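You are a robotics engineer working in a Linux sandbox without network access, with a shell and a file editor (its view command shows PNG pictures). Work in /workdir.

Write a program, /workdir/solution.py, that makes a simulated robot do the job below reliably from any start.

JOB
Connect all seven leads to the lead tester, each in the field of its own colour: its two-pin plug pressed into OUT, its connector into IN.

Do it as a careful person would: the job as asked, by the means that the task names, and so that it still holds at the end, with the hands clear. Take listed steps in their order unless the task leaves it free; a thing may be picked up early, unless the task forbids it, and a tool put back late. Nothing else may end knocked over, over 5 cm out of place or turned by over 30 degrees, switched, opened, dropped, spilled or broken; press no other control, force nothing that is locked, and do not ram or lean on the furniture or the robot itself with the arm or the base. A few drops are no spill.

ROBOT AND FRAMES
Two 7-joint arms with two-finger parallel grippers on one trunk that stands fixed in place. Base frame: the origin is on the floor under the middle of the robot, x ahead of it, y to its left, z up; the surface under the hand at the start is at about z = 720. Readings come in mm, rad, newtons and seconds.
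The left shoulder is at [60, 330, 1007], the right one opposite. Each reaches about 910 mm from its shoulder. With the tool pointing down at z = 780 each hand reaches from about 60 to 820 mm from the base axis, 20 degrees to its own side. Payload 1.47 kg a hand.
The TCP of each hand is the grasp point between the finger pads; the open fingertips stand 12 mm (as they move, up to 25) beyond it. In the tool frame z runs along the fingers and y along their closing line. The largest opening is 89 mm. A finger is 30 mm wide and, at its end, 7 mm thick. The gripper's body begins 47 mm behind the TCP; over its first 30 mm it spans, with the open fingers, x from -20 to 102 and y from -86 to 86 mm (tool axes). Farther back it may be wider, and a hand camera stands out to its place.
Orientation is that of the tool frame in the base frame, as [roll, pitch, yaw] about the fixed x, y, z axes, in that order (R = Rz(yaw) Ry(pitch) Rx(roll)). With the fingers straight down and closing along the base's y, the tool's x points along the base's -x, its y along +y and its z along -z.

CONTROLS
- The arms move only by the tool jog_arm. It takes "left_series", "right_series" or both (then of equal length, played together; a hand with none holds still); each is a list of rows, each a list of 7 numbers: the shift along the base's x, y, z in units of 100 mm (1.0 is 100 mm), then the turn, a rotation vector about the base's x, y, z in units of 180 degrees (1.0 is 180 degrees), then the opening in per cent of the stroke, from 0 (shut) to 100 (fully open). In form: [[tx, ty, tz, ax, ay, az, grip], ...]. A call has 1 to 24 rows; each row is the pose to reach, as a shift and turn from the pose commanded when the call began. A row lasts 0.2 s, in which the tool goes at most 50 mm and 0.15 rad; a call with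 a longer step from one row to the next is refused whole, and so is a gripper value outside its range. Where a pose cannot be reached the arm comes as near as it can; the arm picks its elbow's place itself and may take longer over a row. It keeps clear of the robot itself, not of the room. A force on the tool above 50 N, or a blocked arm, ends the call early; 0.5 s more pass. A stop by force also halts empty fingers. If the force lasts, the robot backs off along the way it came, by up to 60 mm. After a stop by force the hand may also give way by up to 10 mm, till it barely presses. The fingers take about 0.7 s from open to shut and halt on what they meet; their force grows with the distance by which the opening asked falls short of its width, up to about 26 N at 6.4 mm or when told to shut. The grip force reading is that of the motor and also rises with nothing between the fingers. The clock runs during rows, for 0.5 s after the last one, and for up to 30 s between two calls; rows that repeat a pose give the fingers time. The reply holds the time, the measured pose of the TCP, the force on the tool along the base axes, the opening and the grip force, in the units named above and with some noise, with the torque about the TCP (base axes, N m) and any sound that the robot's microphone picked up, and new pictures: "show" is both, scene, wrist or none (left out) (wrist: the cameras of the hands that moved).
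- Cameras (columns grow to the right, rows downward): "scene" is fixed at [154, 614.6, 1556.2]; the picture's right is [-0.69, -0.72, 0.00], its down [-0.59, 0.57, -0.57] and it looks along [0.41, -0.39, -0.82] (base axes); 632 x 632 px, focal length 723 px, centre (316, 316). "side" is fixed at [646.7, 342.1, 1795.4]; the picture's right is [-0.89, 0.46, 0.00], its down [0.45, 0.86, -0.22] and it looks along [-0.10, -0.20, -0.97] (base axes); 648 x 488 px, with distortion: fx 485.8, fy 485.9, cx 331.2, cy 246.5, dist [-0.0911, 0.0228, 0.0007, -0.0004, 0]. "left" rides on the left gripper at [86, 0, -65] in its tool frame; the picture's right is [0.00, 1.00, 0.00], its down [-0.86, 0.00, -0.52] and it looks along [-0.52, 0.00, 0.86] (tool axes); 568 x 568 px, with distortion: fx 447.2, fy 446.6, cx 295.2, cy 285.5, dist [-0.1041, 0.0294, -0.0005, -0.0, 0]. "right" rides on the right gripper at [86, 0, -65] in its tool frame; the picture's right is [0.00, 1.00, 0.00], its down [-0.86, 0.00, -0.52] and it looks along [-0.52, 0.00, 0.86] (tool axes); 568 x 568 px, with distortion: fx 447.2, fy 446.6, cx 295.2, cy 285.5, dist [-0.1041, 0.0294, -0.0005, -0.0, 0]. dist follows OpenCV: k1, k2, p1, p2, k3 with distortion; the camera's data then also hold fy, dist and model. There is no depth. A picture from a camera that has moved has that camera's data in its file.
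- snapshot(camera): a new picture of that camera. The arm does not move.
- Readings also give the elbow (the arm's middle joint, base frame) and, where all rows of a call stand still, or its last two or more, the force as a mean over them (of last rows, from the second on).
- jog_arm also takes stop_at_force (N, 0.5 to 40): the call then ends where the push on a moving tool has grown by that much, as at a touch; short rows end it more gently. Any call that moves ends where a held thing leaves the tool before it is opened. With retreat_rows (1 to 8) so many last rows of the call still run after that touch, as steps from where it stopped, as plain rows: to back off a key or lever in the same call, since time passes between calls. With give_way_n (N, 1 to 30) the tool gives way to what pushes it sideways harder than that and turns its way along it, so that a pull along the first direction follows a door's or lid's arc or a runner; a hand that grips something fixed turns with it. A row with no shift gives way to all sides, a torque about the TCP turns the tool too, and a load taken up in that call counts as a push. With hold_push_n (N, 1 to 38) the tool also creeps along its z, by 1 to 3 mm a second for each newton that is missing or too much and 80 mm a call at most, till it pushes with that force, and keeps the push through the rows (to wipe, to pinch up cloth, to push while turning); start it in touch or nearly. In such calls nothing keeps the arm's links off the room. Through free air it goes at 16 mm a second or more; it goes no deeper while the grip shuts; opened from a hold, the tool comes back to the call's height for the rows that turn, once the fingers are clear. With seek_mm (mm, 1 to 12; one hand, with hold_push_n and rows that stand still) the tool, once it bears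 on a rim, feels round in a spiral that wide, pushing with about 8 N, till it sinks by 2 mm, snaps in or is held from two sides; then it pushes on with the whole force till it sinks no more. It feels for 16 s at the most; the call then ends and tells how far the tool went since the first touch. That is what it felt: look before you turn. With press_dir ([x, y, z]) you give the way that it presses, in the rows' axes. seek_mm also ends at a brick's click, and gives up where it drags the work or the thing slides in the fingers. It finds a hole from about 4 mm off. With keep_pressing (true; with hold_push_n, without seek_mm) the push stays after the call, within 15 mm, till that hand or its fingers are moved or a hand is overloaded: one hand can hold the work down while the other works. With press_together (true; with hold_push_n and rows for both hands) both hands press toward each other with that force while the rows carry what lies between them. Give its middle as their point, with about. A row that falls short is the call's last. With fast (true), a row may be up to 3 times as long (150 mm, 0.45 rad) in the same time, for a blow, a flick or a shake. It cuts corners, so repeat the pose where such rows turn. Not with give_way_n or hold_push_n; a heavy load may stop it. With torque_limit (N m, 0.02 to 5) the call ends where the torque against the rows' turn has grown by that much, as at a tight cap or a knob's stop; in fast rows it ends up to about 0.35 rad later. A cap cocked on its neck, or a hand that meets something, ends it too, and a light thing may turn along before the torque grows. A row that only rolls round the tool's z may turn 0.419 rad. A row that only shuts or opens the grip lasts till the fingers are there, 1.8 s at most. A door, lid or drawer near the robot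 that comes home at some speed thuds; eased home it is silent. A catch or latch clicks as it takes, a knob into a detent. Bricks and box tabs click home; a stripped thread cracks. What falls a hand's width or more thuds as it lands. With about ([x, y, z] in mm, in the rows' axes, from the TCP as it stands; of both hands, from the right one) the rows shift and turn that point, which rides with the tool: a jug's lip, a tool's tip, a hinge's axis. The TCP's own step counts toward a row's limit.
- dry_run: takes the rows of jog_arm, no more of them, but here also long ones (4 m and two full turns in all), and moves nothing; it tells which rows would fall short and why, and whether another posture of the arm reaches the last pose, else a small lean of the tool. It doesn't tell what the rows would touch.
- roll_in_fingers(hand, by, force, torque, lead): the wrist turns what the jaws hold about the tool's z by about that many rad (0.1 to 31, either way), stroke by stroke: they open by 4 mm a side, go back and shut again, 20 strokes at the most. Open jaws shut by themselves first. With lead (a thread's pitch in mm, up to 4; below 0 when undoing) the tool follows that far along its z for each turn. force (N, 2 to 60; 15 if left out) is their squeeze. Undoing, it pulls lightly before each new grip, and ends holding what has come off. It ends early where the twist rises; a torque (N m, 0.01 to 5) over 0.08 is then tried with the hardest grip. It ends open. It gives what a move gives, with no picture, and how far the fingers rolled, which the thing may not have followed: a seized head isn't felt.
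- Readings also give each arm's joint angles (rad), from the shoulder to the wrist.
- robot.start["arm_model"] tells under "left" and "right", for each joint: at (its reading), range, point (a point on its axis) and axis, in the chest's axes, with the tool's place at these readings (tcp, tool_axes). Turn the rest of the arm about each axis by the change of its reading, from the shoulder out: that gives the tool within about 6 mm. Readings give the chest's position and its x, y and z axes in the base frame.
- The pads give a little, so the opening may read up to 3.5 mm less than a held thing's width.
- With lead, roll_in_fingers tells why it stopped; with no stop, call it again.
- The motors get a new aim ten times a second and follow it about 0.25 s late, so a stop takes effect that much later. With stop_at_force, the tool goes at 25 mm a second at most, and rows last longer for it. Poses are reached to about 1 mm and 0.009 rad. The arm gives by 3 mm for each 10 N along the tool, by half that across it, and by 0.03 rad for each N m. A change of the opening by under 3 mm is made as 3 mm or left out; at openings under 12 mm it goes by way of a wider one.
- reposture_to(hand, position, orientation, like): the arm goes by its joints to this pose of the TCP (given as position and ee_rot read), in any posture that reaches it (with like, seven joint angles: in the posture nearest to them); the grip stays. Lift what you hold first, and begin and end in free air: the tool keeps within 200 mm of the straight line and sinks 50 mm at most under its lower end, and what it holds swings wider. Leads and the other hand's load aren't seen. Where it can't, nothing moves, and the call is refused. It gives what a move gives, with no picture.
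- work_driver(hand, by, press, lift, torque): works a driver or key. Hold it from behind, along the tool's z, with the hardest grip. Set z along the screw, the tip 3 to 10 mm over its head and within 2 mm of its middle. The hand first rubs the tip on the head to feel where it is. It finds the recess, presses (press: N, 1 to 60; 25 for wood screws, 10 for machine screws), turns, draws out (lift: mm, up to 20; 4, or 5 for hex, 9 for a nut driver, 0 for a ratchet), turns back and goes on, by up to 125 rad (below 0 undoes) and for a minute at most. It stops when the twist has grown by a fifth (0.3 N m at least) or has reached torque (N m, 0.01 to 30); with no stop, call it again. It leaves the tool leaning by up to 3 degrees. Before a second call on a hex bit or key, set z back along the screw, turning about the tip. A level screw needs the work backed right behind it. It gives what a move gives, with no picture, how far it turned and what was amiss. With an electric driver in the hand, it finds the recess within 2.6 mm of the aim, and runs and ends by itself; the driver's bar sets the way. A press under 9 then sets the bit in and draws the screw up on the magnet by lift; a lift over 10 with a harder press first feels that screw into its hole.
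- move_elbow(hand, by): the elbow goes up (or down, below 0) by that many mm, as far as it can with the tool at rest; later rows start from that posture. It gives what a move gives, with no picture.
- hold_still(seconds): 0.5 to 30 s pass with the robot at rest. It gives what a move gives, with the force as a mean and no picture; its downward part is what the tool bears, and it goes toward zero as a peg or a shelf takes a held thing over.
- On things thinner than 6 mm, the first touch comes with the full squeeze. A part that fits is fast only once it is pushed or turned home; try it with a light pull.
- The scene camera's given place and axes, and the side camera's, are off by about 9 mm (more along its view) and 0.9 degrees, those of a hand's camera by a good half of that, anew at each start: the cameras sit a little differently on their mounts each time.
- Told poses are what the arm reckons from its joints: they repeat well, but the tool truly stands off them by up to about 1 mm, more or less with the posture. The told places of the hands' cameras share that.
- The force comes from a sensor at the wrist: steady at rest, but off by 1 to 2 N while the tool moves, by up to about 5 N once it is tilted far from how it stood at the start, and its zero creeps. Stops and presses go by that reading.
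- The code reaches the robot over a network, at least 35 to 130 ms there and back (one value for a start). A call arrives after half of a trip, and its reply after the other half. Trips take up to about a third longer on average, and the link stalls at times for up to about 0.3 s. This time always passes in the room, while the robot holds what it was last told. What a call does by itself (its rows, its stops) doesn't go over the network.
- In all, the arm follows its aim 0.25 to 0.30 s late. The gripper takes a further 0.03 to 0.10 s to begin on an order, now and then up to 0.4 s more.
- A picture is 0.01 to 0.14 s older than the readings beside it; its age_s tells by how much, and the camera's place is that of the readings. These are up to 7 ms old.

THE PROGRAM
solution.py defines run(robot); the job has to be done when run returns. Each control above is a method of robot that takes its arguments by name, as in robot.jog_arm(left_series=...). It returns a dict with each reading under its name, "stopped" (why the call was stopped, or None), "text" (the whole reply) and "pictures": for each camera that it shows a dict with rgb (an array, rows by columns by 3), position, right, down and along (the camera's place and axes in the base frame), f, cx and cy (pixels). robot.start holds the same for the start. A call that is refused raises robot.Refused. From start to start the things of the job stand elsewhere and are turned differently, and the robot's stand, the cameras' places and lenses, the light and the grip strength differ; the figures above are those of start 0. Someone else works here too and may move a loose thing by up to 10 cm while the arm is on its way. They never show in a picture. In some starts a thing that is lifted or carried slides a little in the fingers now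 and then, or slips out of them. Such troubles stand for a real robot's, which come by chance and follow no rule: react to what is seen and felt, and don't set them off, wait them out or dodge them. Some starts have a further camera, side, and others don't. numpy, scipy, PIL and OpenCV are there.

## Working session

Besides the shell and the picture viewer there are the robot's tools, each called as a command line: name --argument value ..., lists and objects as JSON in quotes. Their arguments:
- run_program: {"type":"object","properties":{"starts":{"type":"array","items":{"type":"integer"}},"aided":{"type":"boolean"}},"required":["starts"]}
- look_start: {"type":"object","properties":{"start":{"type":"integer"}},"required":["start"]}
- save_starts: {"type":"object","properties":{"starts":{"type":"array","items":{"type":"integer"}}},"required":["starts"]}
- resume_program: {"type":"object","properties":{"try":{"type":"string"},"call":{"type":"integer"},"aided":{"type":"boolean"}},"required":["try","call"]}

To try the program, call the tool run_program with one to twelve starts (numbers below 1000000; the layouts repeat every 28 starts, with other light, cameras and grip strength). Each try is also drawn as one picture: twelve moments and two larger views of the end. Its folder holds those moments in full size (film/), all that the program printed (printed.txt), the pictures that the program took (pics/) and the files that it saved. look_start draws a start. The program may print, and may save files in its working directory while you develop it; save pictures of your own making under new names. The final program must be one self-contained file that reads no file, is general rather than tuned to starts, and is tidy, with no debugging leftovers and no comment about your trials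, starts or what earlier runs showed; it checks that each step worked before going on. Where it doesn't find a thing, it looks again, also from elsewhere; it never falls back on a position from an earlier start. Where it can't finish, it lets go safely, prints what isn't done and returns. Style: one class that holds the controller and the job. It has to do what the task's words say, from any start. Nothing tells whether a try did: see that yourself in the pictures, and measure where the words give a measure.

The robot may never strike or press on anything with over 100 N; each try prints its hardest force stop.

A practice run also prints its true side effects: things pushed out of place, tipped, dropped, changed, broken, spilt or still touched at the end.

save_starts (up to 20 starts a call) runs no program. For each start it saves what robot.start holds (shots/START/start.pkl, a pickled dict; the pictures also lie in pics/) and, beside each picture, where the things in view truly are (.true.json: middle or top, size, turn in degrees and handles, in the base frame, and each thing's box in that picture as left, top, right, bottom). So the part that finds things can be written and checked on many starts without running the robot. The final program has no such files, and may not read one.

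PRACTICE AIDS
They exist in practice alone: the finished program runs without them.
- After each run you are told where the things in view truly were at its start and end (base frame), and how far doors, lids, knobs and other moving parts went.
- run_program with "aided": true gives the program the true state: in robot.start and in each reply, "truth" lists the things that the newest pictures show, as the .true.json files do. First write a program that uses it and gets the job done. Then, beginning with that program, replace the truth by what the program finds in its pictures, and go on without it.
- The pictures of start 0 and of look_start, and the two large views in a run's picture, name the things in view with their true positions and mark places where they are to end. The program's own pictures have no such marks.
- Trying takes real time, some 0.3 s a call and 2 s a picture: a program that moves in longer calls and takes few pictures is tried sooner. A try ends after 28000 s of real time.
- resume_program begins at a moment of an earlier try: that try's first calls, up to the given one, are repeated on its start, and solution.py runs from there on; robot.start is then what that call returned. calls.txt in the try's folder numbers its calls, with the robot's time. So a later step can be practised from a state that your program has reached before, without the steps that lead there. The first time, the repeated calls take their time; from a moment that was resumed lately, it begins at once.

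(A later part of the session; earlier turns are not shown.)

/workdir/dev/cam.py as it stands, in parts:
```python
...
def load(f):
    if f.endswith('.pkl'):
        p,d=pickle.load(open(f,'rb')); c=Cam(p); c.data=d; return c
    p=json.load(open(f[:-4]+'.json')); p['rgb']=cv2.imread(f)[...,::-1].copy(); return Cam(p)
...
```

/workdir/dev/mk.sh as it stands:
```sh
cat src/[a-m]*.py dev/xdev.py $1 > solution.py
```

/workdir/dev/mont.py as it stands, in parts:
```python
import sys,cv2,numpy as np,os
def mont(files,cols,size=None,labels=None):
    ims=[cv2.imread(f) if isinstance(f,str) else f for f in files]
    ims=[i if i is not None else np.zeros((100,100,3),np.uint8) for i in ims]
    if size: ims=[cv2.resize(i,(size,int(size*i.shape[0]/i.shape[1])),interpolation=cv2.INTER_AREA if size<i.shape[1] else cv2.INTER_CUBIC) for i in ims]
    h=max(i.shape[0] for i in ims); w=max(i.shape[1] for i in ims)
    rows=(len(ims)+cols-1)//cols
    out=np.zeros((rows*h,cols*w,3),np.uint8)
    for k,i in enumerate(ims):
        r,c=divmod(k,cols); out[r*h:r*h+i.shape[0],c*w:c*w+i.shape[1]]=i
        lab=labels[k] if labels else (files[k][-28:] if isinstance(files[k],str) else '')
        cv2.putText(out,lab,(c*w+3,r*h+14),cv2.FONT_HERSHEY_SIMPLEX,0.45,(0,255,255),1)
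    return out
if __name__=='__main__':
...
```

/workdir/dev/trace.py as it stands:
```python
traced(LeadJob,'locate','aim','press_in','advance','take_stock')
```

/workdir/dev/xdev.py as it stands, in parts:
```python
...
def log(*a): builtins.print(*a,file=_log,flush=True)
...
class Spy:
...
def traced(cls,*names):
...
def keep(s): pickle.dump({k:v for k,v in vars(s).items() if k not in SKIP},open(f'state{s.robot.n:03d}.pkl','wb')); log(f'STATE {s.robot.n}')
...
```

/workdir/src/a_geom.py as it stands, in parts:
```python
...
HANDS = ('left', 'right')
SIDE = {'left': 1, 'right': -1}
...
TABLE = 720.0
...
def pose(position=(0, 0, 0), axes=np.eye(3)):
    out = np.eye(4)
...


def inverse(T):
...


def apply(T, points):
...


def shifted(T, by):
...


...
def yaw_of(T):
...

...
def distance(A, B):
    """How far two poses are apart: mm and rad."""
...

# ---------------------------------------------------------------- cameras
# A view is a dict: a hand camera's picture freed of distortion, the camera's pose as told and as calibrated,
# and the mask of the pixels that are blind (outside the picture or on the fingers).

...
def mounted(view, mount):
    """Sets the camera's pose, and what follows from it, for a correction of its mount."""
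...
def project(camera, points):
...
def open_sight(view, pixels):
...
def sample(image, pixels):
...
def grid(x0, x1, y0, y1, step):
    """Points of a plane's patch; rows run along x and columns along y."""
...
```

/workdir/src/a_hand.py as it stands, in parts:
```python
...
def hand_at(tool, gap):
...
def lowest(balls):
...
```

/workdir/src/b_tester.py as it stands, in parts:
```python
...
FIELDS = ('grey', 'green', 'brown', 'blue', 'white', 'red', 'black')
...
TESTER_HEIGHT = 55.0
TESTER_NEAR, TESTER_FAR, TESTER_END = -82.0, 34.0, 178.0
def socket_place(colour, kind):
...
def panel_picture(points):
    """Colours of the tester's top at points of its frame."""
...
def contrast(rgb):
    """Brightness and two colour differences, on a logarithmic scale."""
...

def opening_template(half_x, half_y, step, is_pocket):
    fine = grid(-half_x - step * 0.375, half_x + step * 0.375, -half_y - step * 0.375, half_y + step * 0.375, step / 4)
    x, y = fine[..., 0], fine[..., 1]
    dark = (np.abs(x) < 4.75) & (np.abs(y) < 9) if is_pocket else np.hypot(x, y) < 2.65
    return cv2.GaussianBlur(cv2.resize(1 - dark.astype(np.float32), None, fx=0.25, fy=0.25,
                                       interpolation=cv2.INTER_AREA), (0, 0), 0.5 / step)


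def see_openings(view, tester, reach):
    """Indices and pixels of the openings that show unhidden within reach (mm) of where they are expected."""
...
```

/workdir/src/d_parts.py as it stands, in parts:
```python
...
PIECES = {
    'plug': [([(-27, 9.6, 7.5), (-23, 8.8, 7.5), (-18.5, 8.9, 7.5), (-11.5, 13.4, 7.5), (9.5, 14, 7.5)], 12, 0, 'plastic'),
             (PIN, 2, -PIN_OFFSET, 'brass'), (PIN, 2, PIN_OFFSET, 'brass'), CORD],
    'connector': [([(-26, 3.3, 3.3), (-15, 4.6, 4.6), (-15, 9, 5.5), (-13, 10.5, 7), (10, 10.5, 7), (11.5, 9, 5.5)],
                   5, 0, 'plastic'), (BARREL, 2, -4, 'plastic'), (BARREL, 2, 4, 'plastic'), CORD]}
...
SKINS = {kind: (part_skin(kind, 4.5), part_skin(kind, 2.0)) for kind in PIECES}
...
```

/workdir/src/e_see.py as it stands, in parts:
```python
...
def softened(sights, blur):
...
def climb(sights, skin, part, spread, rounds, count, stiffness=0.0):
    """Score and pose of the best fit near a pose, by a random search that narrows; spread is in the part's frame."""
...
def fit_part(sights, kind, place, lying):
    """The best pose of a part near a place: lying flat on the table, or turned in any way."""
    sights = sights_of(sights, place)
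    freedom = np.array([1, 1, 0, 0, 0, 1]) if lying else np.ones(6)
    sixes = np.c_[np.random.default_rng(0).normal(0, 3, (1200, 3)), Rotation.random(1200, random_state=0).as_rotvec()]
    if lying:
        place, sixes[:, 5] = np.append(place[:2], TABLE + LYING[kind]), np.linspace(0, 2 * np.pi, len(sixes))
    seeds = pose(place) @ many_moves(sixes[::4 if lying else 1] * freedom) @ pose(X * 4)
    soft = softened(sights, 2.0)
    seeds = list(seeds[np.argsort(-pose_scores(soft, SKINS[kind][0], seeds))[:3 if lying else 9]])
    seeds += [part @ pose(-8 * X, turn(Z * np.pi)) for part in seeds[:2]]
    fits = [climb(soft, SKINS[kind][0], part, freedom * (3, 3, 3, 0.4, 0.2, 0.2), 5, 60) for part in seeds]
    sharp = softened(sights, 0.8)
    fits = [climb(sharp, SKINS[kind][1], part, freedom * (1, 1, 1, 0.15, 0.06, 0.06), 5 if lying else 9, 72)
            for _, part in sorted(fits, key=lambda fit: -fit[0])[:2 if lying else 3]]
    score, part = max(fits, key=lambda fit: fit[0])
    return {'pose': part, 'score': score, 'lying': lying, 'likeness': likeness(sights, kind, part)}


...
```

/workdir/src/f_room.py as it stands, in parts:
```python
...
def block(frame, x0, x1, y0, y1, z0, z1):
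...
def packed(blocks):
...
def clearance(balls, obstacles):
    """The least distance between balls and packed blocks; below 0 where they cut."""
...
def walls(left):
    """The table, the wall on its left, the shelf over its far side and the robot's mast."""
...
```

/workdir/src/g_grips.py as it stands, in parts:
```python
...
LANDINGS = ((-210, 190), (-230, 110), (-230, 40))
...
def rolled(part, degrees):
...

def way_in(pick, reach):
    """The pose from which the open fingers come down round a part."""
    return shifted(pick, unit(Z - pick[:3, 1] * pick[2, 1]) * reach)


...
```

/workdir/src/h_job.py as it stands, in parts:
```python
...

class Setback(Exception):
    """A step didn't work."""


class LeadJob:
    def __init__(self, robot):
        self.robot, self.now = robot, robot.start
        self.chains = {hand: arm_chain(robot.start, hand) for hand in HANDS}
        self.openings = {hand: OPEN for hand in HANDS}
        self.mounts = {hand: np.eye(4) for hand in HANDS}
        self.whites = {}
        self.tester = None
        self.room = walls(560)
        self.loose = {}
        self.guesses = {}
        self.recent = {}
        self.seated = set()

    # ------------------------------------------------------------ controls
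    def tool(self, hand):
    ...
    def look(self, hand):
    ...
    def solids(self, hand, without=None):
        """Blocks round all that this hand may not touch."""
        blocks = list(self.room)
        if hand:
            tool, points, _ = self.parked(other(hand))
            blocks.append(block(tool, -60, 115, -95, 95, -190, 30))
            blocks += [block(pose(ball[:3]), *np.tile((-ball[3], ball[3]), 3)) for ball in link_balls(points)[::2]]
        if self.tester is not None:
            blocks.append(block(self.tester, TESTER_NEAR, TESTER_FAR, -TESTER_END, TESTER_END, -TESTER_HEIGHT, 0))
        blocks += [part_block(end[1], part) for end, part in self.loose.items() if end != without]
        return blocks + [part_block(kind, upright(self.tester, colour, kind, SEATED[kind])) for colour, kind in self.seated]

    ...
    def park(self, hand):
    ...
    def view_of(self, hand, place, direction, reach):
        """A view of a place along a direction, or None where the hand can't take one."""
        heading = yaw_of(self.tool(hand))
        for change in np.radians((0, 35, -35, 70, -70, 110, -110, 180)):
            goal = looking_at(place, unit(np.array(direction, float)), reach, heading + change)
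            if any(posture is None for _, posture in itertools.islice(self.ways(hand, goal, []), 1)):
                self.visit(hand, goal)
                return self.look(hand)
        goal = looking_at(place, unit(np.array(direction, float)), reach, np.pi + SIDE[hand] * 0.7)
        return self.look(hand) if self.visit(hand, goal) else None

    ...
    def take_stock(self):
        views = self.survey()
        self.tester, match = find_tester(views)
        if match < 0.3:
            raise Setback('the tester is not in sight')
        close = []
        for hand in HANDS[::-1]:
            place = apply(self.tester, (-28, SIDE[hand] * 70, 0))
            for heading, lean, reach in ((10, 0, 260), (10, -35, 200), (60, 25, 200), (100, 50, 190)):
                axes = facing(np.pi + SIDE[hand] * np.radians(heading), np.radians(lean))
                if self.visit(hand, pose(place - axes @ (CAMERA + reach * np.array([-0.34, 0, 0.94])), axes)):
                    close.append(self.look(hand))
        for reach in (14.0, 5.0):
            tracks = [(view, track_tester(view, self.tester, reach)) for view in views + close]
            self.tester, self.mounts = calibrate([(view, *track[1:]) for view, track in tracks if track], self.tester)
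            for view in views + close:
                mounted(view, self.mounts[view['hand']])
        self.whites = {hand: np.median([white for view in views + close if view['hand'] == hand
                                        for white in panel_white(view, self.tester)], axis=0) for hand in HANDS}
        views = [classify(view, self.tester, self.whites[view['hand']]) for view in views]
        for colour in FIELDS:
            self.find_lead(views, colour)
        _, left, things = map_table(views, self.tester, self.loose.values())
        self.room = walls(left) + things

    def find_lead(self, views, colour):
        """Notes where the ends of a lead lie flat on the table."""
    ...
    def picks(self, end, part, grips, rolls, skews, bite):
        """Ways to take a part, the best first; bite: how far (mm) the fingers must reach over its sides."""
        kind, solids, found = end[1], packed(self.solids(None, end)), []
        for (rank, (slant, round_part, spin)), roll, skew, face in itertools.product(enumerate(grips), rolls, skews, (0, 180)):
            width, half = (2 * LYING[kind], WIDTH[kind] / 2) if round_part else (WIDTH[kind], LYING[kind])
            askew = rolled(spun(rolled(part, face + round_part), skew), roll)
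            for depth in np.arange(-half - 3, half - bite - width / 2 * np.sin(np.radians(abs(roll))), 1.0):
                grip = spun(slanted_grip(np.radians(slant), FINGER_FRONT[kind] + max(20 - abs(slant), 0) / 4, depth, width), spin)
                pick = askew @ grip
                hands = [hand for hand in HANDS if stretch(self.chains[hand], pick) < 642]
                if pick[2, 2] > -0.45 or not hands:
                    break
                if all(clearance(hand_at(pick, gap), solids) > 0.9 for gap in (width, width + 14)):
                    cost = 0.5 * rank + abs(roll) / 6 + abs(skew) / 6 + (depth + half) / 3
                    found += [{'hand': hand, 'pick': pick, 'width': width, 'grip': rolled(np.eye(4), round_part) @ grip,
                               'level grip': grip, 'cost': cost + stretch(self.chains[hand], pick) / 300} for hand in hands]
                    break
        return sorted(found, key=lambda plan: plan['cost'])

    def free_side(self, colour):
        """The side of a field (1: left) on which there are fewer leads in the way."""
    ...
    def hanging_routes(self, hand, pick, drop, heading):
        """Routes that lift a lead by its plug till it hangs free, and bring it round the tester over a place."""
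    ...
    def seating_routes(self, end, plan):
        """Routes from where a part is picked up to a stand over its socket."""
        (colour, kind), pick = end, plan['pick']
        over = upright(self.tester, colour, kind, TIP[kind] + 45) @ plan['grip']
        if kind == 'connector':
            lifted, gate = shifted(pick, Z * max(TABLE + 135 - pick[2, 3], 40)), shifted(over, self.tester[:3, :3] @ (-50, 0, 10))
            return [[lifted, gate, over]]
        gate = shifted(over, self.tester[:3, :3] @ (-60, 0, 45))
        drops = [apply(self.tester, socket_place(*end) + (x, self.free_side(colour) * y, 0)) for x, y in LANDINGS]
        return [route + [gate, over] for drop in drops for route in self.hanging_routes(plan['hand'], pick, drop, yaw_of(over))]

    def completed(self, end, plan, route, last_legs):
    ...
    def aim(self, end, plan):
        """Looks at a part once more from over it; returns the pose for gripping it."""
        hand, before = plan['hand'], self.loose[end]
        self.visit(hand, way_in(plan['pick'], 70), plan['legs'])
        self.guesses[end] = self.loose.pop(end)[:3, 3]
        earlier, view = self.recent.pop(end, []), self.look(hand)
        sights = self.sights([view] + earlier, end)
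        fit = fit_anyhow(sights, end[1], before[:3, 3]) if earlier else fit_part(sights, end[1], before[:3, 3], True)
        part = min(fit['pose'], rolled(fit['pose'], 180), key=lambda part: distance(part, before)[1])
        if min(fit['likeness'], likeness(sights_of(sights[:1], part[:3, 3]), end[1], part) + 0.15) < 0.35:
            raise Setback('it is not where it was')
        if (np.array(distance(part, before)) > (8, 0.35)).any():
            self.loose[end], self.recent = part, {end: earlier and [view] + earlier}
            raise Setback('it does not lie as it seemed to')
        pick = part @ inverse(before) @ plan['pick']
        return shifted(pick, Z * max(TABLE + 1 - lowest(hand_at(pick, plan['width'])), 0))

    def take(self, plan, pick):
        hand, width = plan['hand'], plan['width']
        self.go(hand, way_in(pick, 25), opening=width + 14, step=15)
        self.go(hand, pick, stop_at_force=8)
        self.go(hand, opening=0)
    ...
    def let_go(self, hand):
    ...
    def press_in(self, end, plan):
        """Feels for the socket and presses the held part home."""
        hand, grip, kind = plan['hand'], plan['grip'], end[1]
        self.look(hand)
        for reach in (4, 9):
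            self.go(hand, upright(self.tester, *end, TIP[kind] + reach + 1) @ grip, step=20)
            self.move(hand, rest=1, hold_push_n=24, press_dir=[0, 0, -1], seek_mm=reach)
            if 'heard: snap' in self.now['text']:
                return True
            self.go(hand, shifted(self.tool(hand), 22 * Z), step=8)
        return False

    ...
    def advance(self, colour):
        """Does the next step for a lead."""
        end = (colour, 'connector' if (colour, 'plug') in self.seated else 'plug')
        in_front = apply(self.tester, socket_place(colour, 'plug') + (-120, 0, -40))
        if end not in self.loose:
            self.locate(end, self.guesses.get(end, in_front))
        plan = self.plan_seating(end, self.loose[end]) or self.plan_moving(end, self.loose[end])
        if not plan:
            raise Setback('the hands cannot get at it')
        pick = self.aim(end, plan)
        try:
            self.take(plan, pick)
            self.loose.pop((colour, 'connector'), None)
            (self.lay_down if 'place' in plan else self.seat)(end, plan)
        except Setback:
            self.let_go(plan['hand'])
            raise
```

View /workdir/view/a.png

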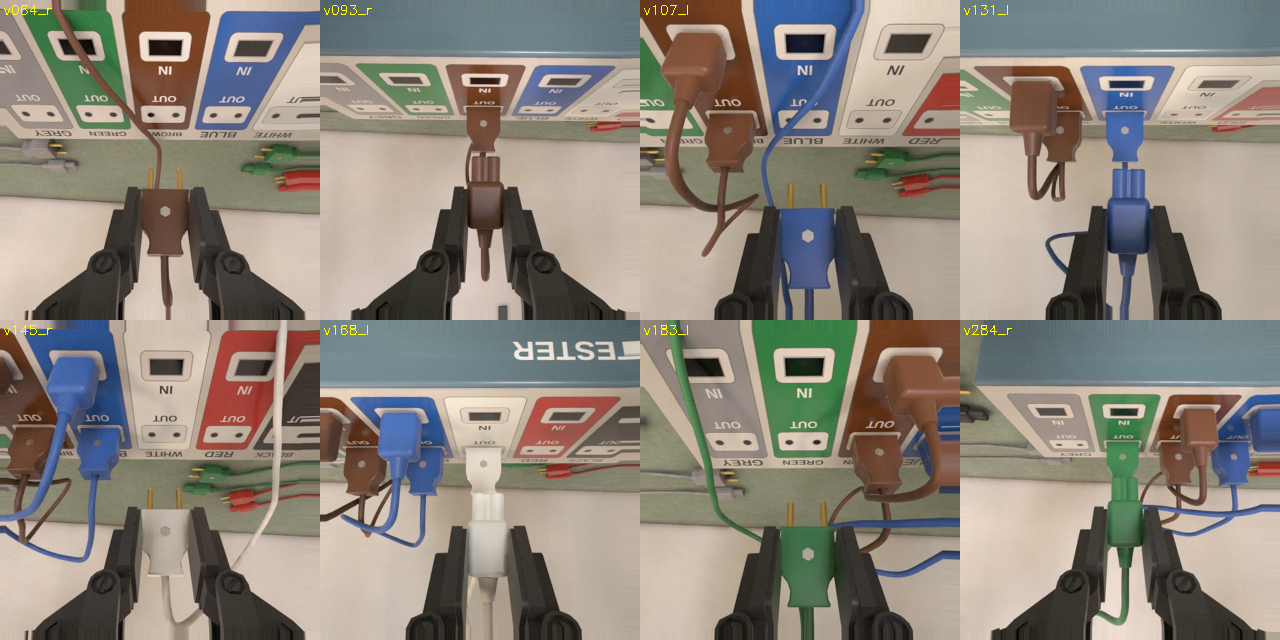

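```bash
cd /workdir && python3 - <<'E'
p='src/e_see.py'; s=open(p).read()
old=s[s.index("    sharp = softened(sights, 0.8)\n"):s.index("    return {'pose': part, 'score': score")]
new='''    seeds = [part for _, part in sorted(fits, key=lambda fit: -fit[0])[:2 if lying else 3]]
    seeds += [] if lying else [rolled(seeds[0], degrees) for degrees in (45, 90, 135)]
    sharp = softened(sights, 0.8)
    score, part = max((climb(sharp, SKINS[kind][1], part, freedom * (1, 1, 1, 0.15, 0.06, 0.06), 5 if lying else 9, 72)
                       for part in seeds), key=lambda fit: fit[0])
'''
s=s.replace(old,new); open(p,'w').write(s)

p='src/b_tester.py'; s=open(p).read()
s=s.replace('''def opening_template(''','''def panel_shows(view, tester):
    """Does a view show the panel at a pose, rather than beside it or not at all?"""
    points, colours, scores = grid(-76, 20, -168, 168, 2), contrast(view['rgb']), []
    for shift in (0 * X, 7 * X, -7 * X, 7 * Y, -7 * Y):
        pixels = project(view['pose'], apply(tester, points + shift))
        shown = open_sight(view, pixels)
        if shown.sum() < 200:
            return False
        a, b = (c[shown] - c[shown].mean(0) for c in (sample(colours, pixels), contrast(panel_picture(points))))
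        scores.append((a * b).sum() / np.sqrt((a * a).sum() * (b * b).sum() + 1e-9))
    return scores[0] >= max(0.3, *scores)


def opening_template(''')
open(p,'w').write(s)

p='src/h_job.py'; s=open(p).read()
s=s.replace("block(self.tester, TESTER_NEAR, TESTER_FAR, -TESTER_END, TESTER_END, -TESTER_HEIGHT, 0))",
 "block(self.tester, TESTER_NEAR - 3, TESTER_FAR + 3, -TESTER_END - 3, TESTER_END + 3, -TESTER_HEIGHT, 0))")
s=s.replace("        self.recent = {}\n","        self.recent = {}\n        self.failed_picks = []\n",1)
s=s.replace("""                if all(clearance(hand_at(pick, gap), solids) > 0.9 for gap in (width, width + 14)):
                    cost = 0.5 * rank + abs(roll) / 6 + abs(skew) / 6 + (depth + half) / 3
""","""                if room_for_fingers(pick, width, solids) > 0.9:
                    cost = 0.5 * rank + abs(roll) / 6 + abs(skew) / 6 + (depth + half) / 3
                    cost += 5 * sum(is_near(pick, failed, 12, 0.3) for failed in self.failed_picks)
""")
s=s.replace("""        gate = shifted(over, self.tester[:3, :3] @ (-60, 0, 45))
        drops = [apply(self.tester, socket_place(*end) + (x, self.free_side(colour) * y, 0)) for x, y in LANDINGS]
        return [route + [gate, over] for drop in drops for route in self.hanging_routes(plan['hand'], pick, drop, yaw_of(over))]
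""","""        side, routes = self.free_side(colour), []
        for x, y in LANDINGS:
            drop = apply(self.tester, socket_place(*end) + (x, side * y, 0))
            gate = shifted(over, self.tester[:3, :3] @ (-30, side * y / 2, 25))
            routes += [route + [gate, over] for route in self.hanging_routes(plan['hand'], pick, drop, yaw_of(over))]
        return routes
""")
s=s.replace("""        if (np.array(distance(part, before)) > (8, 0.35)).any():
            self.loose[end], self.recent = part, {end: earlier and [view] + earlier}
            raise Setback('it does not lie as it seemed to')
        pick = part @ inverse(before) @ plan['pick']
        return shifted(pick, Z * max(TABLE + 1 - lowest(hand_at(pick, plan['width'])), 0))
""","""        pick = part @ inverse(before) @ plan['pick']
        pick = shifted(pick, Z * max(TABLE + 1 - lowest(hand_at(pick, plan['width'])), 0))
        if not is_near(part, before, 8, 0.35) or room_for_fingers(pick, plan['width'], packed(self.solids(None))) < -0.5:
            self.loose[end], self.recent = part, {end: earlier and [view] + earlier}
            raise Setback('it does not lie as it seemed to')
        return pick
""")
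s=s.replace("""        self.look(hand)
        for reach in (4, 9):
""","""        view = self.look(hand)
        if not len(see_openings(view, self.tester, 4)[0]) and not panel_shows(view, self.tester):
            self.tester_known = False
            return False
        for reach in (4, 9):
""").replace("hold_push_n=24","hold_push_n=28")
s=s.replace("""        except Setback:
            self.let_go(plan['hand'])
            raise
""","""        except Setback:
            self.failed_picks.append(pick)
            self.guesses[end] = self.tool(plan['hand'])[:3, 3]
            self.let_go(plan['hand'])
            raise

    # ------------------------------------------------------------ the whole job

    def connect(self, colour):
        for _ in range(10):
            if {(colour, kind) for kind in PIECES} <= self.seated:
                return
            try:
                if not self.tester_known:
                    self.take_stock()
                self.advance(colour)
            except (Setback, self.robot.Refused) as setback:
                print(f'{colour} lead: {setback}')

    def inspect(self):
        \"\"\"Looks over the tester; ends whose socket shows empty no longer count as seated.\"\"\"
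        for hand in HANDS:
            for x in (0.35, 0.0):
                view = self.view_of(hand, apply(self.tester, (-28, SIDE[hand] * 70, 0)), self.tester[:3, :3] @ (x, 0, -1), 340)
                for index in see_openings(view, self.tester, 2.5)[0] if view else ():
                    self.seated.discard((FIELDS[index // 3], 'connector' if index % 3 == 2 else 'plug'))

    def undone(self):
        return [(colour, kind) for colour in ORDER for kind in PIECES if (colour, kind) not in self.seated]

    def run(self):
        for _ in range(3):
            for colour in ORDER:
                self.connect(colour)
            self.inspect()
            if not self.undone():
                break
        for hand in HANDS:
            self.park(hand)
        print('Not done: ' + ', '.join(map(' '.join, self.undone())) if self.undone() else 'All seven leads are connected.')


def run(robot):
    LeadJob(robot).run()
""")
s=s.replace("        self.tester = None\n","        self.tester, self.tester_known = None, False\n",1)
s=s.replace("        self.room = walls(left) + things\n","        self.room = walls(left) + things\n        self.tester_known = True\n")
s=s.replace("class Setback(Exception):","ORDER = ('brown', 'blue', 'white', 'green', 'red', 'black', 'grey')\n\n\nclass Setback(Exception):")
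open(p,'w').write(s)
p='src/a_geom.py'; s=open(p).read()
s=s.replace('''

# ---------------------------------------------------------------- cameras''','''

def is_near(A, B, mm, rad):
    return bool((np.array(distance(A, B)) < (mm, rad)).all())


# ---------------------------------------------------------------- cameras''')
open(p,'w').write(s)
p='src/g_grips.py'; s=open(p).read()
s=s.replace('''def way_in(''','''def room_for_fingers(pick, width, obstacles):
    return min(clearance(hand_at(pick, gap), obstacles) for gap in (width, width + 14))


def way_in(''')
open(p,'w').write(s)
E
cat > dev/full.py <<'E'
def run(robot):
    j=LeadJob(Spy(robot))
    try: j.run()
    except Exception: log(traceback.format_exc())
    keep(j); log('END',j.undone())
E
cat >> dev/trace.py <<'E'
traced(LeadJob,'inspect')
def print(*a): log('PRINT',*a)
E
cat > dev/t4.py <<'E'
import sys; sys.path.insert(0,'dev')
from lib import *
for f in sorted(glob.glob(sys.argv[1]+'/v*.pkl')):
    v=pickle.load(open(f,'rb')); T=v['tester']
    if T is None: continue
    mounted(v,inverse(v['told'])@v['pose'])
    print(f[-10:-4],int(panel_shows(v,T)),[int(panel_shows(v,T@pose(s))) for s in ((10,0,0),(0,12,0),(0,48,0),(-56,0,0),(30,30,0))],see_openings(v,T,4)[0].tolist())
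E
python3 dev/t4.py runs/015_start0 | awk 'NR%2==0' ; sh dev/mk.sh dev/full.py
```

```text
v052_l 1 [0, 0, 0, 1, 0] [11, 12, 14]
v058_r 1 [0, 0, 0, 1, 0] [17, 20]
v071_r 1 [0, 0, 0, 0, 0] [0, 1, 2, 3, 4, 5, 8, 9, 10, 11, 12, 13, 14, 15, 16, 17, 18, 19, 20]
v075_r 1 [0, 0, 0, 1, 0] [0, 1, 2, 3, 4, 5, 8, 9, 11]
v082_l 1 [0, 0, 0, 0, 0] [0, 1, 2, 3, 8]
v088_r 1 [0, 0, 0, 0, 0] [0, 1, 2, 3, 8]
v101_l 1 [0, 0, 0, 1, 0] [14, 15, 16, 17, 18, 19, 20]
v117_l 1 [0, 0, 0, 1, 0] [0, 1, 2, 3, 4, 5, 11, 12, 13, 14, 15, 16, 17, 18, 19, 20]
v121_l 1 [0, 0, 0, 1, 0] [3, 5, 11, 12, 13, 14, 15, 16, 17, 18, 19, 20]
v126_l 1 [0, 0, 0, 1, 0] [11, 12, 13, 14, 15, 16, 17, 18, 19, 20]
v139_r 1 [0, 0, 0, 0, 0] [2, 5]
v153_l 1 [0, 0, 0, 1, 0] [0, 1, 2, 3, 4, 5, 14, 15, 16, 17, 18, 20]
v157_l 1 [0, 0, 0, 1, 0] [14, 15, 16, 17, 18, 20]
v163_l 1 [0, 0, 0, 0, 0] [14, 15, 16, 17, 18, 19, 20]
v176_l 1 [0, 0, 0, 0, 0] [3]
v190_l 1 [0, 0, 0, 0, 0] [1, 2, 5, 15]
v194_l 1 [0, 0, 0, 0, 0] [1, 2, 5, 15, 17, 18, 19]
v200_r 1 [0, 0, 0, 0, 0] [1, 2, 5]
v209_r 1 [0, 0, 0, 0, 0] [1, 2, 5]
v213_r 1 [0, 0, 0, 0, 0] [1, 2, 5]
v222_r 1 [0, 0, 0, 1, 0] [0, 1, 2, 5, 16, 17, 18, 20]
v226_r 1 [0, 0, 0, 0, 0] [0, 1, 2, 5]
v230_r 1 [0, 0, 0, 0, 0] [1, 2, 5]
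v239_r 1 [0, 0, 0, 0, 0] [1, 2, 5]
v243_r 1 [0, 0, 0, 0, 0] [1, 2, 5]
v252_r 1 [0, 0, 0, 1, 0] [0, 1, 2, 5, 16, 17, 18, 20]
v256_r 1 [0, 0, 0, 0, 0] [0, 1, 2, 5]
v263_l 1 [0, 0, 0, 0, 0] [0, 1, 2, 5]
v275_l 0 [0, 0, 0, 0, 0] []
v284_r 1 [0, 0, 0, 1, 0] [0, 1, 2, 5]
```

```bash
cd /workdir && sed -i 's/for shift in (0 \* X, 7 \* X, -7 \* X, 7 \* Y, -7 \* Y):/for shift in (0 * X, 7 * Y, -7 * Y, *np.outer((-50, -25, -7, 7, 25, 50), X)):/' src/b_tester.py && python3 - <<'E'
p='/workdir/src/b_tester.py'; s=open(p).read()
s=s.replace("""        if shown.sum() < 200:
            return False
        a, b = (c[shown] - c[shown].mean(0) for c in (sample(colours, pixels), contrast(panel_picture(points))))
""","""        a, b = (c[shown] - c[shown].sum(0) / (shown.sum() + 1) for c in (sample(colours, pixels), model))
""").replace("""    points, colours, scores = grid(-76, 20, -168, 168, 2), contrast(view['rgb']), []
""","""    points = grid(-80, 32, -176, 176, 2)
    colours, model, scores = contrast(view['rgb']), contrast(panel_picture(points)), []
""").replace("(b * b).sum() + 1e-9))","(b * b).sum() + 100))")
open(p,'w').write(s)
E
python3 dev/t4.py runs/015_start0 | awk '{print $2,$3,$4,$5,$6,$7}' | sort | uniq -c;  python3 dev/t4.py runs/015_start0 | grep "_. 0"; sh dev/mk.sh dev/full.py
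cat > dev/sum.py <<'E'
import sys,glob,re,os
for d in sorted(glob.glob(f'runs/{sys.argv[1]}_start*'),key=lambda d:int(d.split('start')[1])):
    if not os.path.exists(d+'/log.txt'): print(d,'no log'); continue
    L=open(d+'/log.txt').read().split('\n'); out=[]; n=0; last=''
    for l in L:
        m=re.match(r'\s+#(\d+) ',l)
        if m: n=int(m[1])
        m=re.search(r't=(\d+) real=\S+/(\d+)',l)
        if m: last=f'sim {m[1]} real {m[2]}'
        if l.startswith('>advance') and (not out or cur!=l): cur=l; out.append(' | '+l.split()[1])
        if l.startswith('>aim'): out.append(' '+l.split(',')[1][0]+l.split('plan(')[1][0].upper()+('m' if ' place ' in l else '')+('t' if re.search('w=1[45]',l) else ''))
        if l.startswith('PRINT') and 'lead:' in l: out.append(f' [{n}:'+l.split('lead: ')[1].replace('stopped in row','row')[:60]+']')
        if 'first touch' in l and 'heard: snap' not in l: out.append(f' <nosnap {n}>')
        if 'heard:' in l and 'heard: snap' not in l: out.append(f" <{n} {l.split('heard: ')[1][:12]}>")
        if l.startswith('<press_in True'): out.append('+')
        if l.startswith('>inspect'): out.append(' INSPECT')
        if l.startswith('Traceback'): out.append(' CRASH')
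        if l.startswith('END'): out.append(' '+l)
    s=''.join(out); s=re.sub(r'( \[\d+:the hands cannot get at it\]){2,}',r'\1*',s)
    print(d,last,n,'calls',s[:int(os.environ.get('W',1500))],'\n')
E
```

```text
      2 0 [0, 0, 0, 0, 0]
     57 1 [0, 0, 0, 0, 0]
      1 1 [0, 1, 1, 0, 0]
v041_l 0 [0, 0, 0, 0, 0] []
v275_l 0 [0, 0, 0, 0, 0] []
```

run_program --starts '[0,1,2,3]' --aided true

```text
start 0: the program ran to its end; ended at 1399 s after 721 calls; force stops 0; side effects: none; picture: runs/016_start0/film.png
truly, at the start (base frame, mm): black lead middle [629.0, -224.0, 723.0]; black lead plug middle [604.0, -115.0, 727.0], turned 0.0 degrees; black lead connector middle [656.0, -117.0, 727.0], turned 0.0 degrees; red lead middle [720.0, 462.0, 723.0]; red lead plug middle [767.0, 360.0, 727.0], turned -142.0 degrees; red lead connector middle [806.0, 393.0, 727.0], turned -142.0 degrees; white lead middle [477.0, -208.0, 723.0]; white lead plug middle [449.0, -100.0, 727.0], turned 1.0 degrees; white lead connector middle [501.0, -101.0, 727.0], turned 1.0 degrees; blue lead middle [368.0, 503.0, 723.0]; blue lead plug middle [403.0, 397.0, 727.0], turned -148.0 degrees; blue lead connector middle [447.0, 426.0, 727.0], turned -148.0 degrees; brown lead middle [802.0, 78.0, 723.0]; brown lead plug middle [758.0, 181.0, 727.0], turned 10.0 degrees; brown lead connector middle [809.0, 188.0, 727.0], turned 10.0 degrees; green lead middle [695.0, 386.0, 723.0]
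truly, at the end (base frame, mm): black lead middle [633.0, -221.0, 723.0]; black lead plug middle [612.0, -109.0, 727.0], turned 2.0 degrees; black lead connector middle [656.0, -117.0, 727.0], turned 0.0 degrees; red lead middle [637.0, 233.0, 794.0]; red lead plug middle [565.0, 240.0, 785.0], turned 100.0 degrees; red lead connector middle [611.0, 334.0, 732.0], turned 102.0 degrees; white lead middle [425.0, 155.0, 728.0]; white lead plug middle [358.0, 123.0, 729.0], turned -9.0 degrees; white lead connector middle [324.0, 161.0, 729.0], turned -111.0 degrees; blue lead middle [590.0, 195.0, 801.0]; blue lead plug middle [581.0, 145.0, 785.0], turned 100.0 degrees; blue lead connector middle [462.0, 206.0, 754.0], turned 123.0 degrees; brown lead middle [605.0, 135.0, 824.0]; brown lead plug middle [589.0, 98.0, 785.0], turned 100.0 degrees; brown lead connector middle [534.0, 89.0, 787.0], turned 101.0 degrees; green lead middle [657.0, 26.0, 772.0]

start 1: the program ran to its end; ended at 2816 s after 1644 calls; force stops 0; side effects: none; picture: runs/016_start1/film.png
truly, at the start (base frame, mm): black lead middle [721.0, -104.0, 723.0]; black lead plug middle [715.0, -4.0, 727.0], turned 5.0 degrees; black lead connector middle [767.0, -1.0, 727.0], turned 5.0 degrees; red lead middle [796.0, 397.0, 723.0]; red lead plug middle [804.0, 285.0, 727.0], turned -163.0 degrees; red lead connector middle [853.0, 302.0, 727.0], turned -163.0 degrees; white lead middle [460.0, -197.0, 723.0]; white lead plug middle [388.0, -112.0, 727.0], turned 27.0 degrees; white lead connector middle [436.0, -90.0, 727.0], turned 27.0 degrees; blue lead middle [562.0, 534.0, 723.0]; blue lead plug middle [496.0, 444.0, 727.0], turned 157.0 degrees; blue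 lead connector middle [545.0, 425.0, 727.0], turned 157.0 degrees; brown lead middle [715.0, 179.0, 723.0]; brown lead plug middle [676.0, 284.0, 727.0], turned 7.0 degrees; brown lead connector middle [728.0, 288.0, 727.0], turned 7.0 degrees; green lead middle [670.0, 510.0, 723.0]
truly, at the end (base frame, mm): black lead middle [591.0, 298.0, 811.0]; black lead plug middle [520.0, 305.0, 785.0], turned 102.0 degrees; black lead connector middle [540.0, 376.0, 734.0], turned 61.0 degrees; red lead middle [516.0, 305.0, 812.0]; red lead plug middle [530.0, 258.0, 785.0], turned 102.0 degrees; red lead connector middle [475.0, 247.0, 787.0], turned -78.0 degrees; white lead middle [553.0, 250.0, 822.0]; white lead plug middle [539.0, 211.0, 787.0], turned 102.0 degrees; white lead connector middle [485.0, 200.0, 787.0], turned 102.0 degrees; blue lead middle [547.0, 201.0, 807.0]; blue lead plug middle [549.0, 164.0, 785.0], turned 102.0 degrees; blue lead connector middle [494.0, 153.0, 787.0], turned -78.0 degrees; brown lead middle [566.0, 74.0, 810.0]; brown lead plug middle [559.0, 117.0, 785.0], turned 102.0 degrees; brown lead connector middle [504.0, 106.0, 787.0], turned -78.0 degrees; green lead middle [641.0, 40.0, 785.0]

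start 2: the program ran to its end; ended at 2890 s after 1569 calls; force stops 0; side effects: none; picture: runs/016_start2/film.png
truly, at the start (base frame, mm): black lead middle [632.0, -274.0, 724.0]; black lead plug middle [604.0, -165.0, 727.0], turned 0.0 degrees; black lead connector middle [659.0, -168.0, 728.0], turned 2.0 degrees; red lead middle [808.0, 397.0, 723.0]; red lead plug middle [766.0, 292.0, 727.0], turned 172.0 degrees; red lead connector middle [818.0, 287.0, 727.0], turned 172.0 degrees; white lead middle [551.0, -256.0, 723.0]; white lead plug middle [498.0, -158.0, 727.0], turned 15.0 degrees; white lead connector middle [549.0, -146.0, 727.0], turned 15.0 degrees; blue lead middle [557.0, 473.0, 723.0]; blue lead plug middle [496.0, 379.0, 727.0], turned 161.0 degrees; blue lead connector middle [546.0, 363.0, 727.0], turned 161.0 degrees; brown lead middle [789.0, 23.0, 723.0]; brown lead plug middle [745.0, 126.0, 727.0], turned 10.0 degrees; brown lead connector middle [797.0, 133.0, 727.0], turned 10.0 degrees; green lead middle [676.0, 407.0, 723.0]
truly, at the end (base frame, mm): black lead middle [621.0, 268.0, 778.0]; black lead plug middle [560.0, 231.0, 785.0], turned 89.0 degrees; black lead connector middle [518.0, 311.0, 732.0], turned 83.0 degrees; red lead middle [293.0, 261.0, 742.0]; red lead plug middle [349.0, 164.0, 736.0], turned -14.0 degrees; red lead connector middle [333.0, 387.0, 730.0], turned -50.0 degrees; white lead middle [578.0, 171.0, 846.0]; white lead plug middle [558.0, 135.0, 785.0], turned 89.0 degrees; white lead connector middle [502.0, 136.0, 787.0], turned 90.0 degrees; blue lead middle [556.0, 131.0, 809.0]; blue lead plug middle [557.0, 87.0, 785.0], turned 89.0 degrees; blue lead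 connector middle [501.0, 88.0, 787.0], turned -91.0 degrees; brown lead middle [574.0, 26.0, 815.0]; brown lead plug middle [556.0, 39.0, 785.0], turned 89.0 degrees; brown lead connector middle [499.0, 40.0, 787.0], turned -91.0 degrees; green lead middle [561.0, -74.0, 768.0]

start 3: the program ran to its end; ended at 2438 s after 1208 calls; force stops 0; side effects: none; picture: runs/016_start3/film.png
truly, at the start (base frame, mm): black lead middle [680.0, -324.0, 723.0]; black lead plug middle [654.0, -215.0, 727.0], turned 0.0 degrees; black lead connector middle [706.0, -217.0, 727.0], turned 0.0 degrees; red lead middle [878.0, 385.0, 723.0]; red lead plug middle [830.0, 283.0, 727.0], turned 168.0 degrees; red lead connector middle [881.0, 274.0, 727.0], turned 168.0 degrees; white lead middle [488.0, -241.0, 723.0]; white lead plug middle [493.0, -129.0, 727.0], turned -16.0 degrees; white lead connector middle [543.0, -146.0, 727.0], turned -16.0 degrees; blue lead middle [530.0, 419.0, 723.0]; blue lead plug middle [502.0, 311.0, 727.0], turned 178.0 degrees; blue lead connector middle [554.0, 312.0, 727.0], turned 178.0 degrees; brown lead middle [750.0, 73.0, 723.0]; brown lead plug middle [753.0, 185.0, 727.0], turned -15.0 degrees; brown lead connector middle [803.0, 170.0, 727.0], turned -15.0 degrees; green lead middle [736.0, 374.0, 723.0]
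truly, at the end (base frame, mm): black lead middle [680.0, -323.0, 723.0]; black lead plug middle [654.0, -215.0, 727.0], turned 1.0 degrees; black lead connector middle [707.0, -215.0, 727.0], turned -2.0 degrees; red lead middle [676.0, 174.0, 814.0]; red lead plug middle [671.0, 132.0, 785.0], turned 89.0 degrees; red lead connector middle [615.0, 133.0, 787.0], turned -92.0 degrees; white lead middle [693.0, 114.0, 834.0]; white lead plug middle [670.0, 83.0, 785.0], turned 89.0 degrees; white lead connector middle [614.0, 85.0, 787.0], turned 89.0 degrees; blue lead middle [667.0, -17.0, 835.0]; blue lead plug middle [669.0, 35.0, 785.0], turned 89.0 degrees; blue lead connector middle [613.0, 37.0, 787.0], turned 88.0 degrees; brown lead middle [750.0, 73.0, 723.0]; brown lead plug middle [753.0, 185.0, 727.0], turned -15.0 degrees; brown lead connector middle [803.0, 170.0, 727.0], turned -15.0 degrees; green lead middle [748.0, -75.0, 794.0]
```

```bash
cd /workdir; W=2600 python3 dev/sum.py 016
```

```text
runs/016_start0 sim 1399 real 1530 721 calls  | brown pLm pR+ cL+ | blue pL+ [113:the hands cannot get at it]* | white pR <nosnap 125> <nosnap 128> [134:it does not go in] pLmt pLmt pLmt pLmt [197:it does not lie as it seemed to] pLmt pLmt pLmt pLm [255:the fingers have not got it] pLm [271:the fingers have not got it] | green pL+ [293:the hands cannot get at it]* | red pL+ [316:the hands cannot get at it]* | black pLm [325:the fingers have not got it] pLm [343:the fingers have not got it] pLm [357:the fingers have not got it] [365:the hands cannot get at it]* | grey pRm pR+ [405:the hands cannot get at it]* INSPECT | blue [414:the hands cannot get at it]* | white pLmt [428:it does not lie as it seemed to] pLmt pLmt pLmt [463:it does not lie as it seemed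 to] pLmt pLmt [481:it does not lie as it seemed to] pLmt pLm pL <nosnap 527> <nosnap 530> [536:it does not go in] pL [551:row 1 (left hand): the force on the tool changed by as much ] | green [551:the hands cannot get at it]* | red [551:the hands cannot get at it]* | black [551:the hands cannot get at it]* | grey [551:the hands cannot get at it]* INSPECT | blue [558:the hands cannot get at it]* | white pL [577:row 1 (left hand): the force on the tool changed by as much ] pL [592:row 1 (left hand): the force on the tool changed by as much ] pL [607:row 1 (left hand): the force on the tool changed by as much ] pL [622:row 1 (left hand): the force on the tool changed by as much ] pL [637:row 1 (left hand): the force on the tool changed by as much ] pL [652:row 1 (left hand): the force on the tool changed by as much ] pL [667:row 1 (left hand): the force on the tool changed by as much ] pL [682:row 1 (left hand): the force on the tool changed by as much ] pL [697:row 1 (left hand): the force on the tool changed by as much ] pL [712:row 1 (left hand): the force on the tool changed by as much ] | green [712:the hands cannot get at it]* | red [712:the hands cannot get at it]* | black [712:the hands cannot get at it]* | grey [712:the hands cannot get at it]* INSPECT END [('blue', 'connector'), ('white', 'plug'), ('white', 'connector'), ('green', 'connector'), ('red', 'connector'), ('black', 'plug'), ('black', 'connector'), ('grey', 'connector')] 

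runs/016_start1 sim 2816 real 1962 1644 calls  | brown pL+ cRm [65:it does not lie as it seemed to] cRm cL+ | blue pL+ cLmt cL+ | white pR <nosnap 156>+ cL+ | green pL+ [208:the hands cannot get at it]* | red pL <nosnap 218> <nosnap 221> [227:it does not go in] pL <nosnap 246>+ cLmt cL+ | black pLm pL+ cLmt [334:it is not where it was] [364:it is not in sight] [389:it is not in sight] [418:it is not in sight] [447:it is not in sight] [476:it is not in sight] [505:it is not in sight] [534:it is not in sight] | grey pR <nosnap 546> <nosnap 549> [555:it does not go in] pR <nosnap 574> <nosnap 577> [584:it does not go in] pR <nosnap 603> <nosnap 606> [613:it does not go in] pRmt pLmt pLmt pLmt pLmt pLmt pLmt INSPECT | green [736:the hands cannot get at it]* | black [765:it is not in sight] [794:it is not in sight] [823:it is not in sight] [852:it is not in sight] [881:it is not in sight] [910:it is not in sight] [939:it is not in sight] [968:it is not in sight] [997:it is not in sight] [1026:it is not in sight] | grey pLmt pLmt pLmt pLmt pLmt pLmt pLmt pLmt pLmt pLmt INSPECT | green [1190:the hands cannot get at it]* | black [1219:it is not in sight] [1248:it is not in sight] [1277:it is not in sight] [1306:it is not in sight] [1335:it is not in sight] [1364:it is not in sight] [1393:it is not in sight] [1422:it is not in sight] [1451:it is not in sight] [1480:it is not in sight] | grey pLmt pLmt pLmt pLmt pLmt pLmt pLmt pLmt pLmt pLmt INSPECT END [('green', 'connector'), ('black', 'connector'), ('grey', 'plug'), ('grey', 'connector')] 

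runs/016_start2 sim 2890 real 1838 1569 calls  | brown pLm pR+ cRm cL+ | blue pL+ cLmt cL+ | white pR+ cL+ | green pL+ cRm cLmt cRt [266:it does not lie as it seemed to] cLmt cRm [286:it does not lie as it seemed to] cLmt cLmt cRm cRmt | red pLm pL <nosnap 389> <nosnap 392> [398:it does not go in] pLmt pLmt pLmt pLmt pLmt pLmt pLmt pLmt [521:it does not lie as it seemed to] | black pRm [526:it is not where it was] pRm pL <nosnap 563>+ cLm [601:the hands cannot get at it]* | grey pR [605:it is not where it was] pRm [622:row 1 (right hand): the force on the tool changed by as much] pRm [639:row 1 (right hand): the force on the tool changed by as much] pRm [654:row 1 (right hand): the force on the tool changed by as much] pRm [671:row 1 (right hand): the force on the tool changed by as much] pRm [686:row 1 (right hand): the force on the tool changed by as much] pRm [703:row 1 (right hand): the force on the tool changed by as much] pRm [720:row 1 (right hand): the force on the tool changed by as much] pRm [735:row 1 (right hand): the force on the tool changed by as much] pRm [752:row 1 (right hand): the force on the tool changed by as much] INSPECT | green cL [766:it does not lie as it seemed to] cRm [776:the fingers have not got it] cRmt cRm [810:the fingers have not got it] cRmt cRm cRmt cRm [881:the fingers have not got it] cLmt cRm [916:the fingers have not got it] | red pLmt [920:it is not where it was] pLmt pLmt pLmt pLmt pLmt pLmt pLm [1026:it does not lie as it seemed to] pLmt [1043:the hands cannot get at it] | black [1043:the hands cannot get at it]* | grey pRm [1062:row 1 (right hand): the force on the tool changed by as much] pLm [1081:row 1 (left hand): the force on the tool changed by as much ] pRm [1099:row 1 (right hand): the force on the tool changed by as much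] pRm [1116:row 1 (right hand): the force on the tool changed by as much] pRm [1131:row 1 (right hand): the force on the tool changed by as much] pRm [1148:row 1 (right hand): the force on the tool changed by as much] pRm [1164:row 1 (right hand): the force on the tool changed by as much] pRm [1179:row 1 (right hand): the force on the tool changed by as much] pRm [1195:row 1 (right hand): the force on the tool changed by as much] pRm [1214:row 1 (right hand): the force on the tool changed by as much] INSPECT | green cRmt cRmt cRm cR [1281:it does not lie as it seemed to] cLmt cRmt cRm cRmt cLmt cRm | red [1388:the hands cannot get at it]* | black [1388:the hands cannot get at it]* | grey pRm [1406:row 1 (right hand): the force on the tool changed by as much] pRm [1423:row 1 (right hand): the force on the tool changed by as much] p 

runs/016_start3 sim 2438 real 2090 1208 calls  | brown [37:the hands cannot get at it]* | blue pL [43:row 4 (left hand): the arm was blocked (forearm on something] pL [58:row 1 (left hand): the arm was blocked (forearm on something] pL [75:row 2 (left hand): the arm was blocked; the commanded pose i] pL [89:row 3 (left hand): the arm was blocked (forearm on something] pL [103:row 4 (left hand): the arm was blocked (forearm on something] pL [117:row 3 (left hand): the arm was blocked (forearm on something] pL [132:row 1 (left hand): the arm was blocked (forearm on something] pL [147:row 1 (left hand): the arm was blocked (forearm on something] pL [162:row 1 (left hand): the arm was blocked (forearm on something] pL [177:row 1 (left hand): the arm was blocked (forearm on something] | white pR+ cL+ | green pL+ [237:the hands cannot get at it]* | red pLm [246:the fingers have not got it] pLm [263:the fingers have not got it] pLm [279:the fingers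 have not got it] pLm [296:the fingers have not got it] pLm [312:the fingers have not got it] pLm pL+ cLmt cL+ | black [390:the hands cannot get at it]* | grey pRm pR [422:it does not go in] pRmt [471:it does not lie as it seemed to] pRmt pRmt pRmt pRmt pRmt pRmt pRmt INSPECT | brown [593:the hands cannot get at it]* | blue pLm [602:row 1 (left hand): the force on the tool changed by as much ] pLm pL+ cRm [655:it does not lie as it seemed to] cLm cR [676:it does not lie as it seemed to] cR [684:the fingers have not got it] cR [703:it does not go in] cLm cLm [759:it does not lie as it seemed to] | green [759:the hands cannot get at it]* | black [759:the hands cannot get at it]* | grey pR [770:the fingers have not got it] pRmt pRmt pRmt pRmt pRmt pRmt pRmt pRmt pRmt [902:it does not lie as it seemed to] INSPECT | brown [919:the hands cannot get at it]* | blue cR [921:it does not lie as it seemed to] cRm cL [940:it does not lie as it seemed to] cR+ | green [954:the hands cannot get at it]* | black pRm [956:it is not where it was] pRm [966:it is not where it was] pRm [976:it is not where it was] pRm [986:it is not where it was] pRm [996:it is not where it was] pRm [1006:it is not where it was] pRm [1016:it is not where it was] pRm [1026:it is not where it was] pRm [1036:it is not where it was] pRm [1046:it is not where it was] | grey pRmt [1048:it is not where it was] pRmt pRmt [1075:it does not lie as it seemed to] pRmt pRmt pRmt pRmt pRm pR+ cR <nosnap 1191>+ INSPECT END [('brown', 'plug'), ('brown', 'connector'), ('green', 'connector'), ('black', 'plug'), ('black', 'connector')] 
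```

```bash
cd /workdir && cat > dev/vm.py <<'E'
import sys; sys.path.insert(0,'/workdir/dev')
import pickle,glob,os,cv2,numpy as np
from mont import mont
cols,size=int(sys.argv[1]),int(sys.argv[2]); fs=[];names=[]
for a in sys.argv[3:]:
    if ':' in a: t,s=a.split(':'); d=f'/workdir/runs/{t}_start{s}'; allf=sorted(glob.glob(d+'/v*.pkl'),key=lambda f:int(os.path.basename(f)[1:].split('_')[0])); num=[int(os.path.basename(f)[1:].split('_')[0]) for f in allf]; continue
    if '-' in a: lo,hi=map(int,a.split('-')); sel=[f for f,n in zip(allf,num) if lo<=n<=hi]
    else: sel=[[f for f,n in zip(allf,num) if n<=int(a)][-1]]
    fs+=sel; names+=[s+':'+os.path.basename(f)[1:-4] for f in sel]
def im(f):
    a=pickle.load(open(f,'rb'))['rgb']; return (255*(a/255.)**0.8).astype(np.uint8)[...,::-1].copy()
cv2.imwrite('/workdir/view/a.png',mont([im(f) for f in fs],cols,size,names))
E
python3 dev/vm.py 4 320 016:0 113 293 316 405 016:1 208 334 016:2 601 016:3 237 016:0 125 527 016:1 218 546
```

```text
(no output)
```

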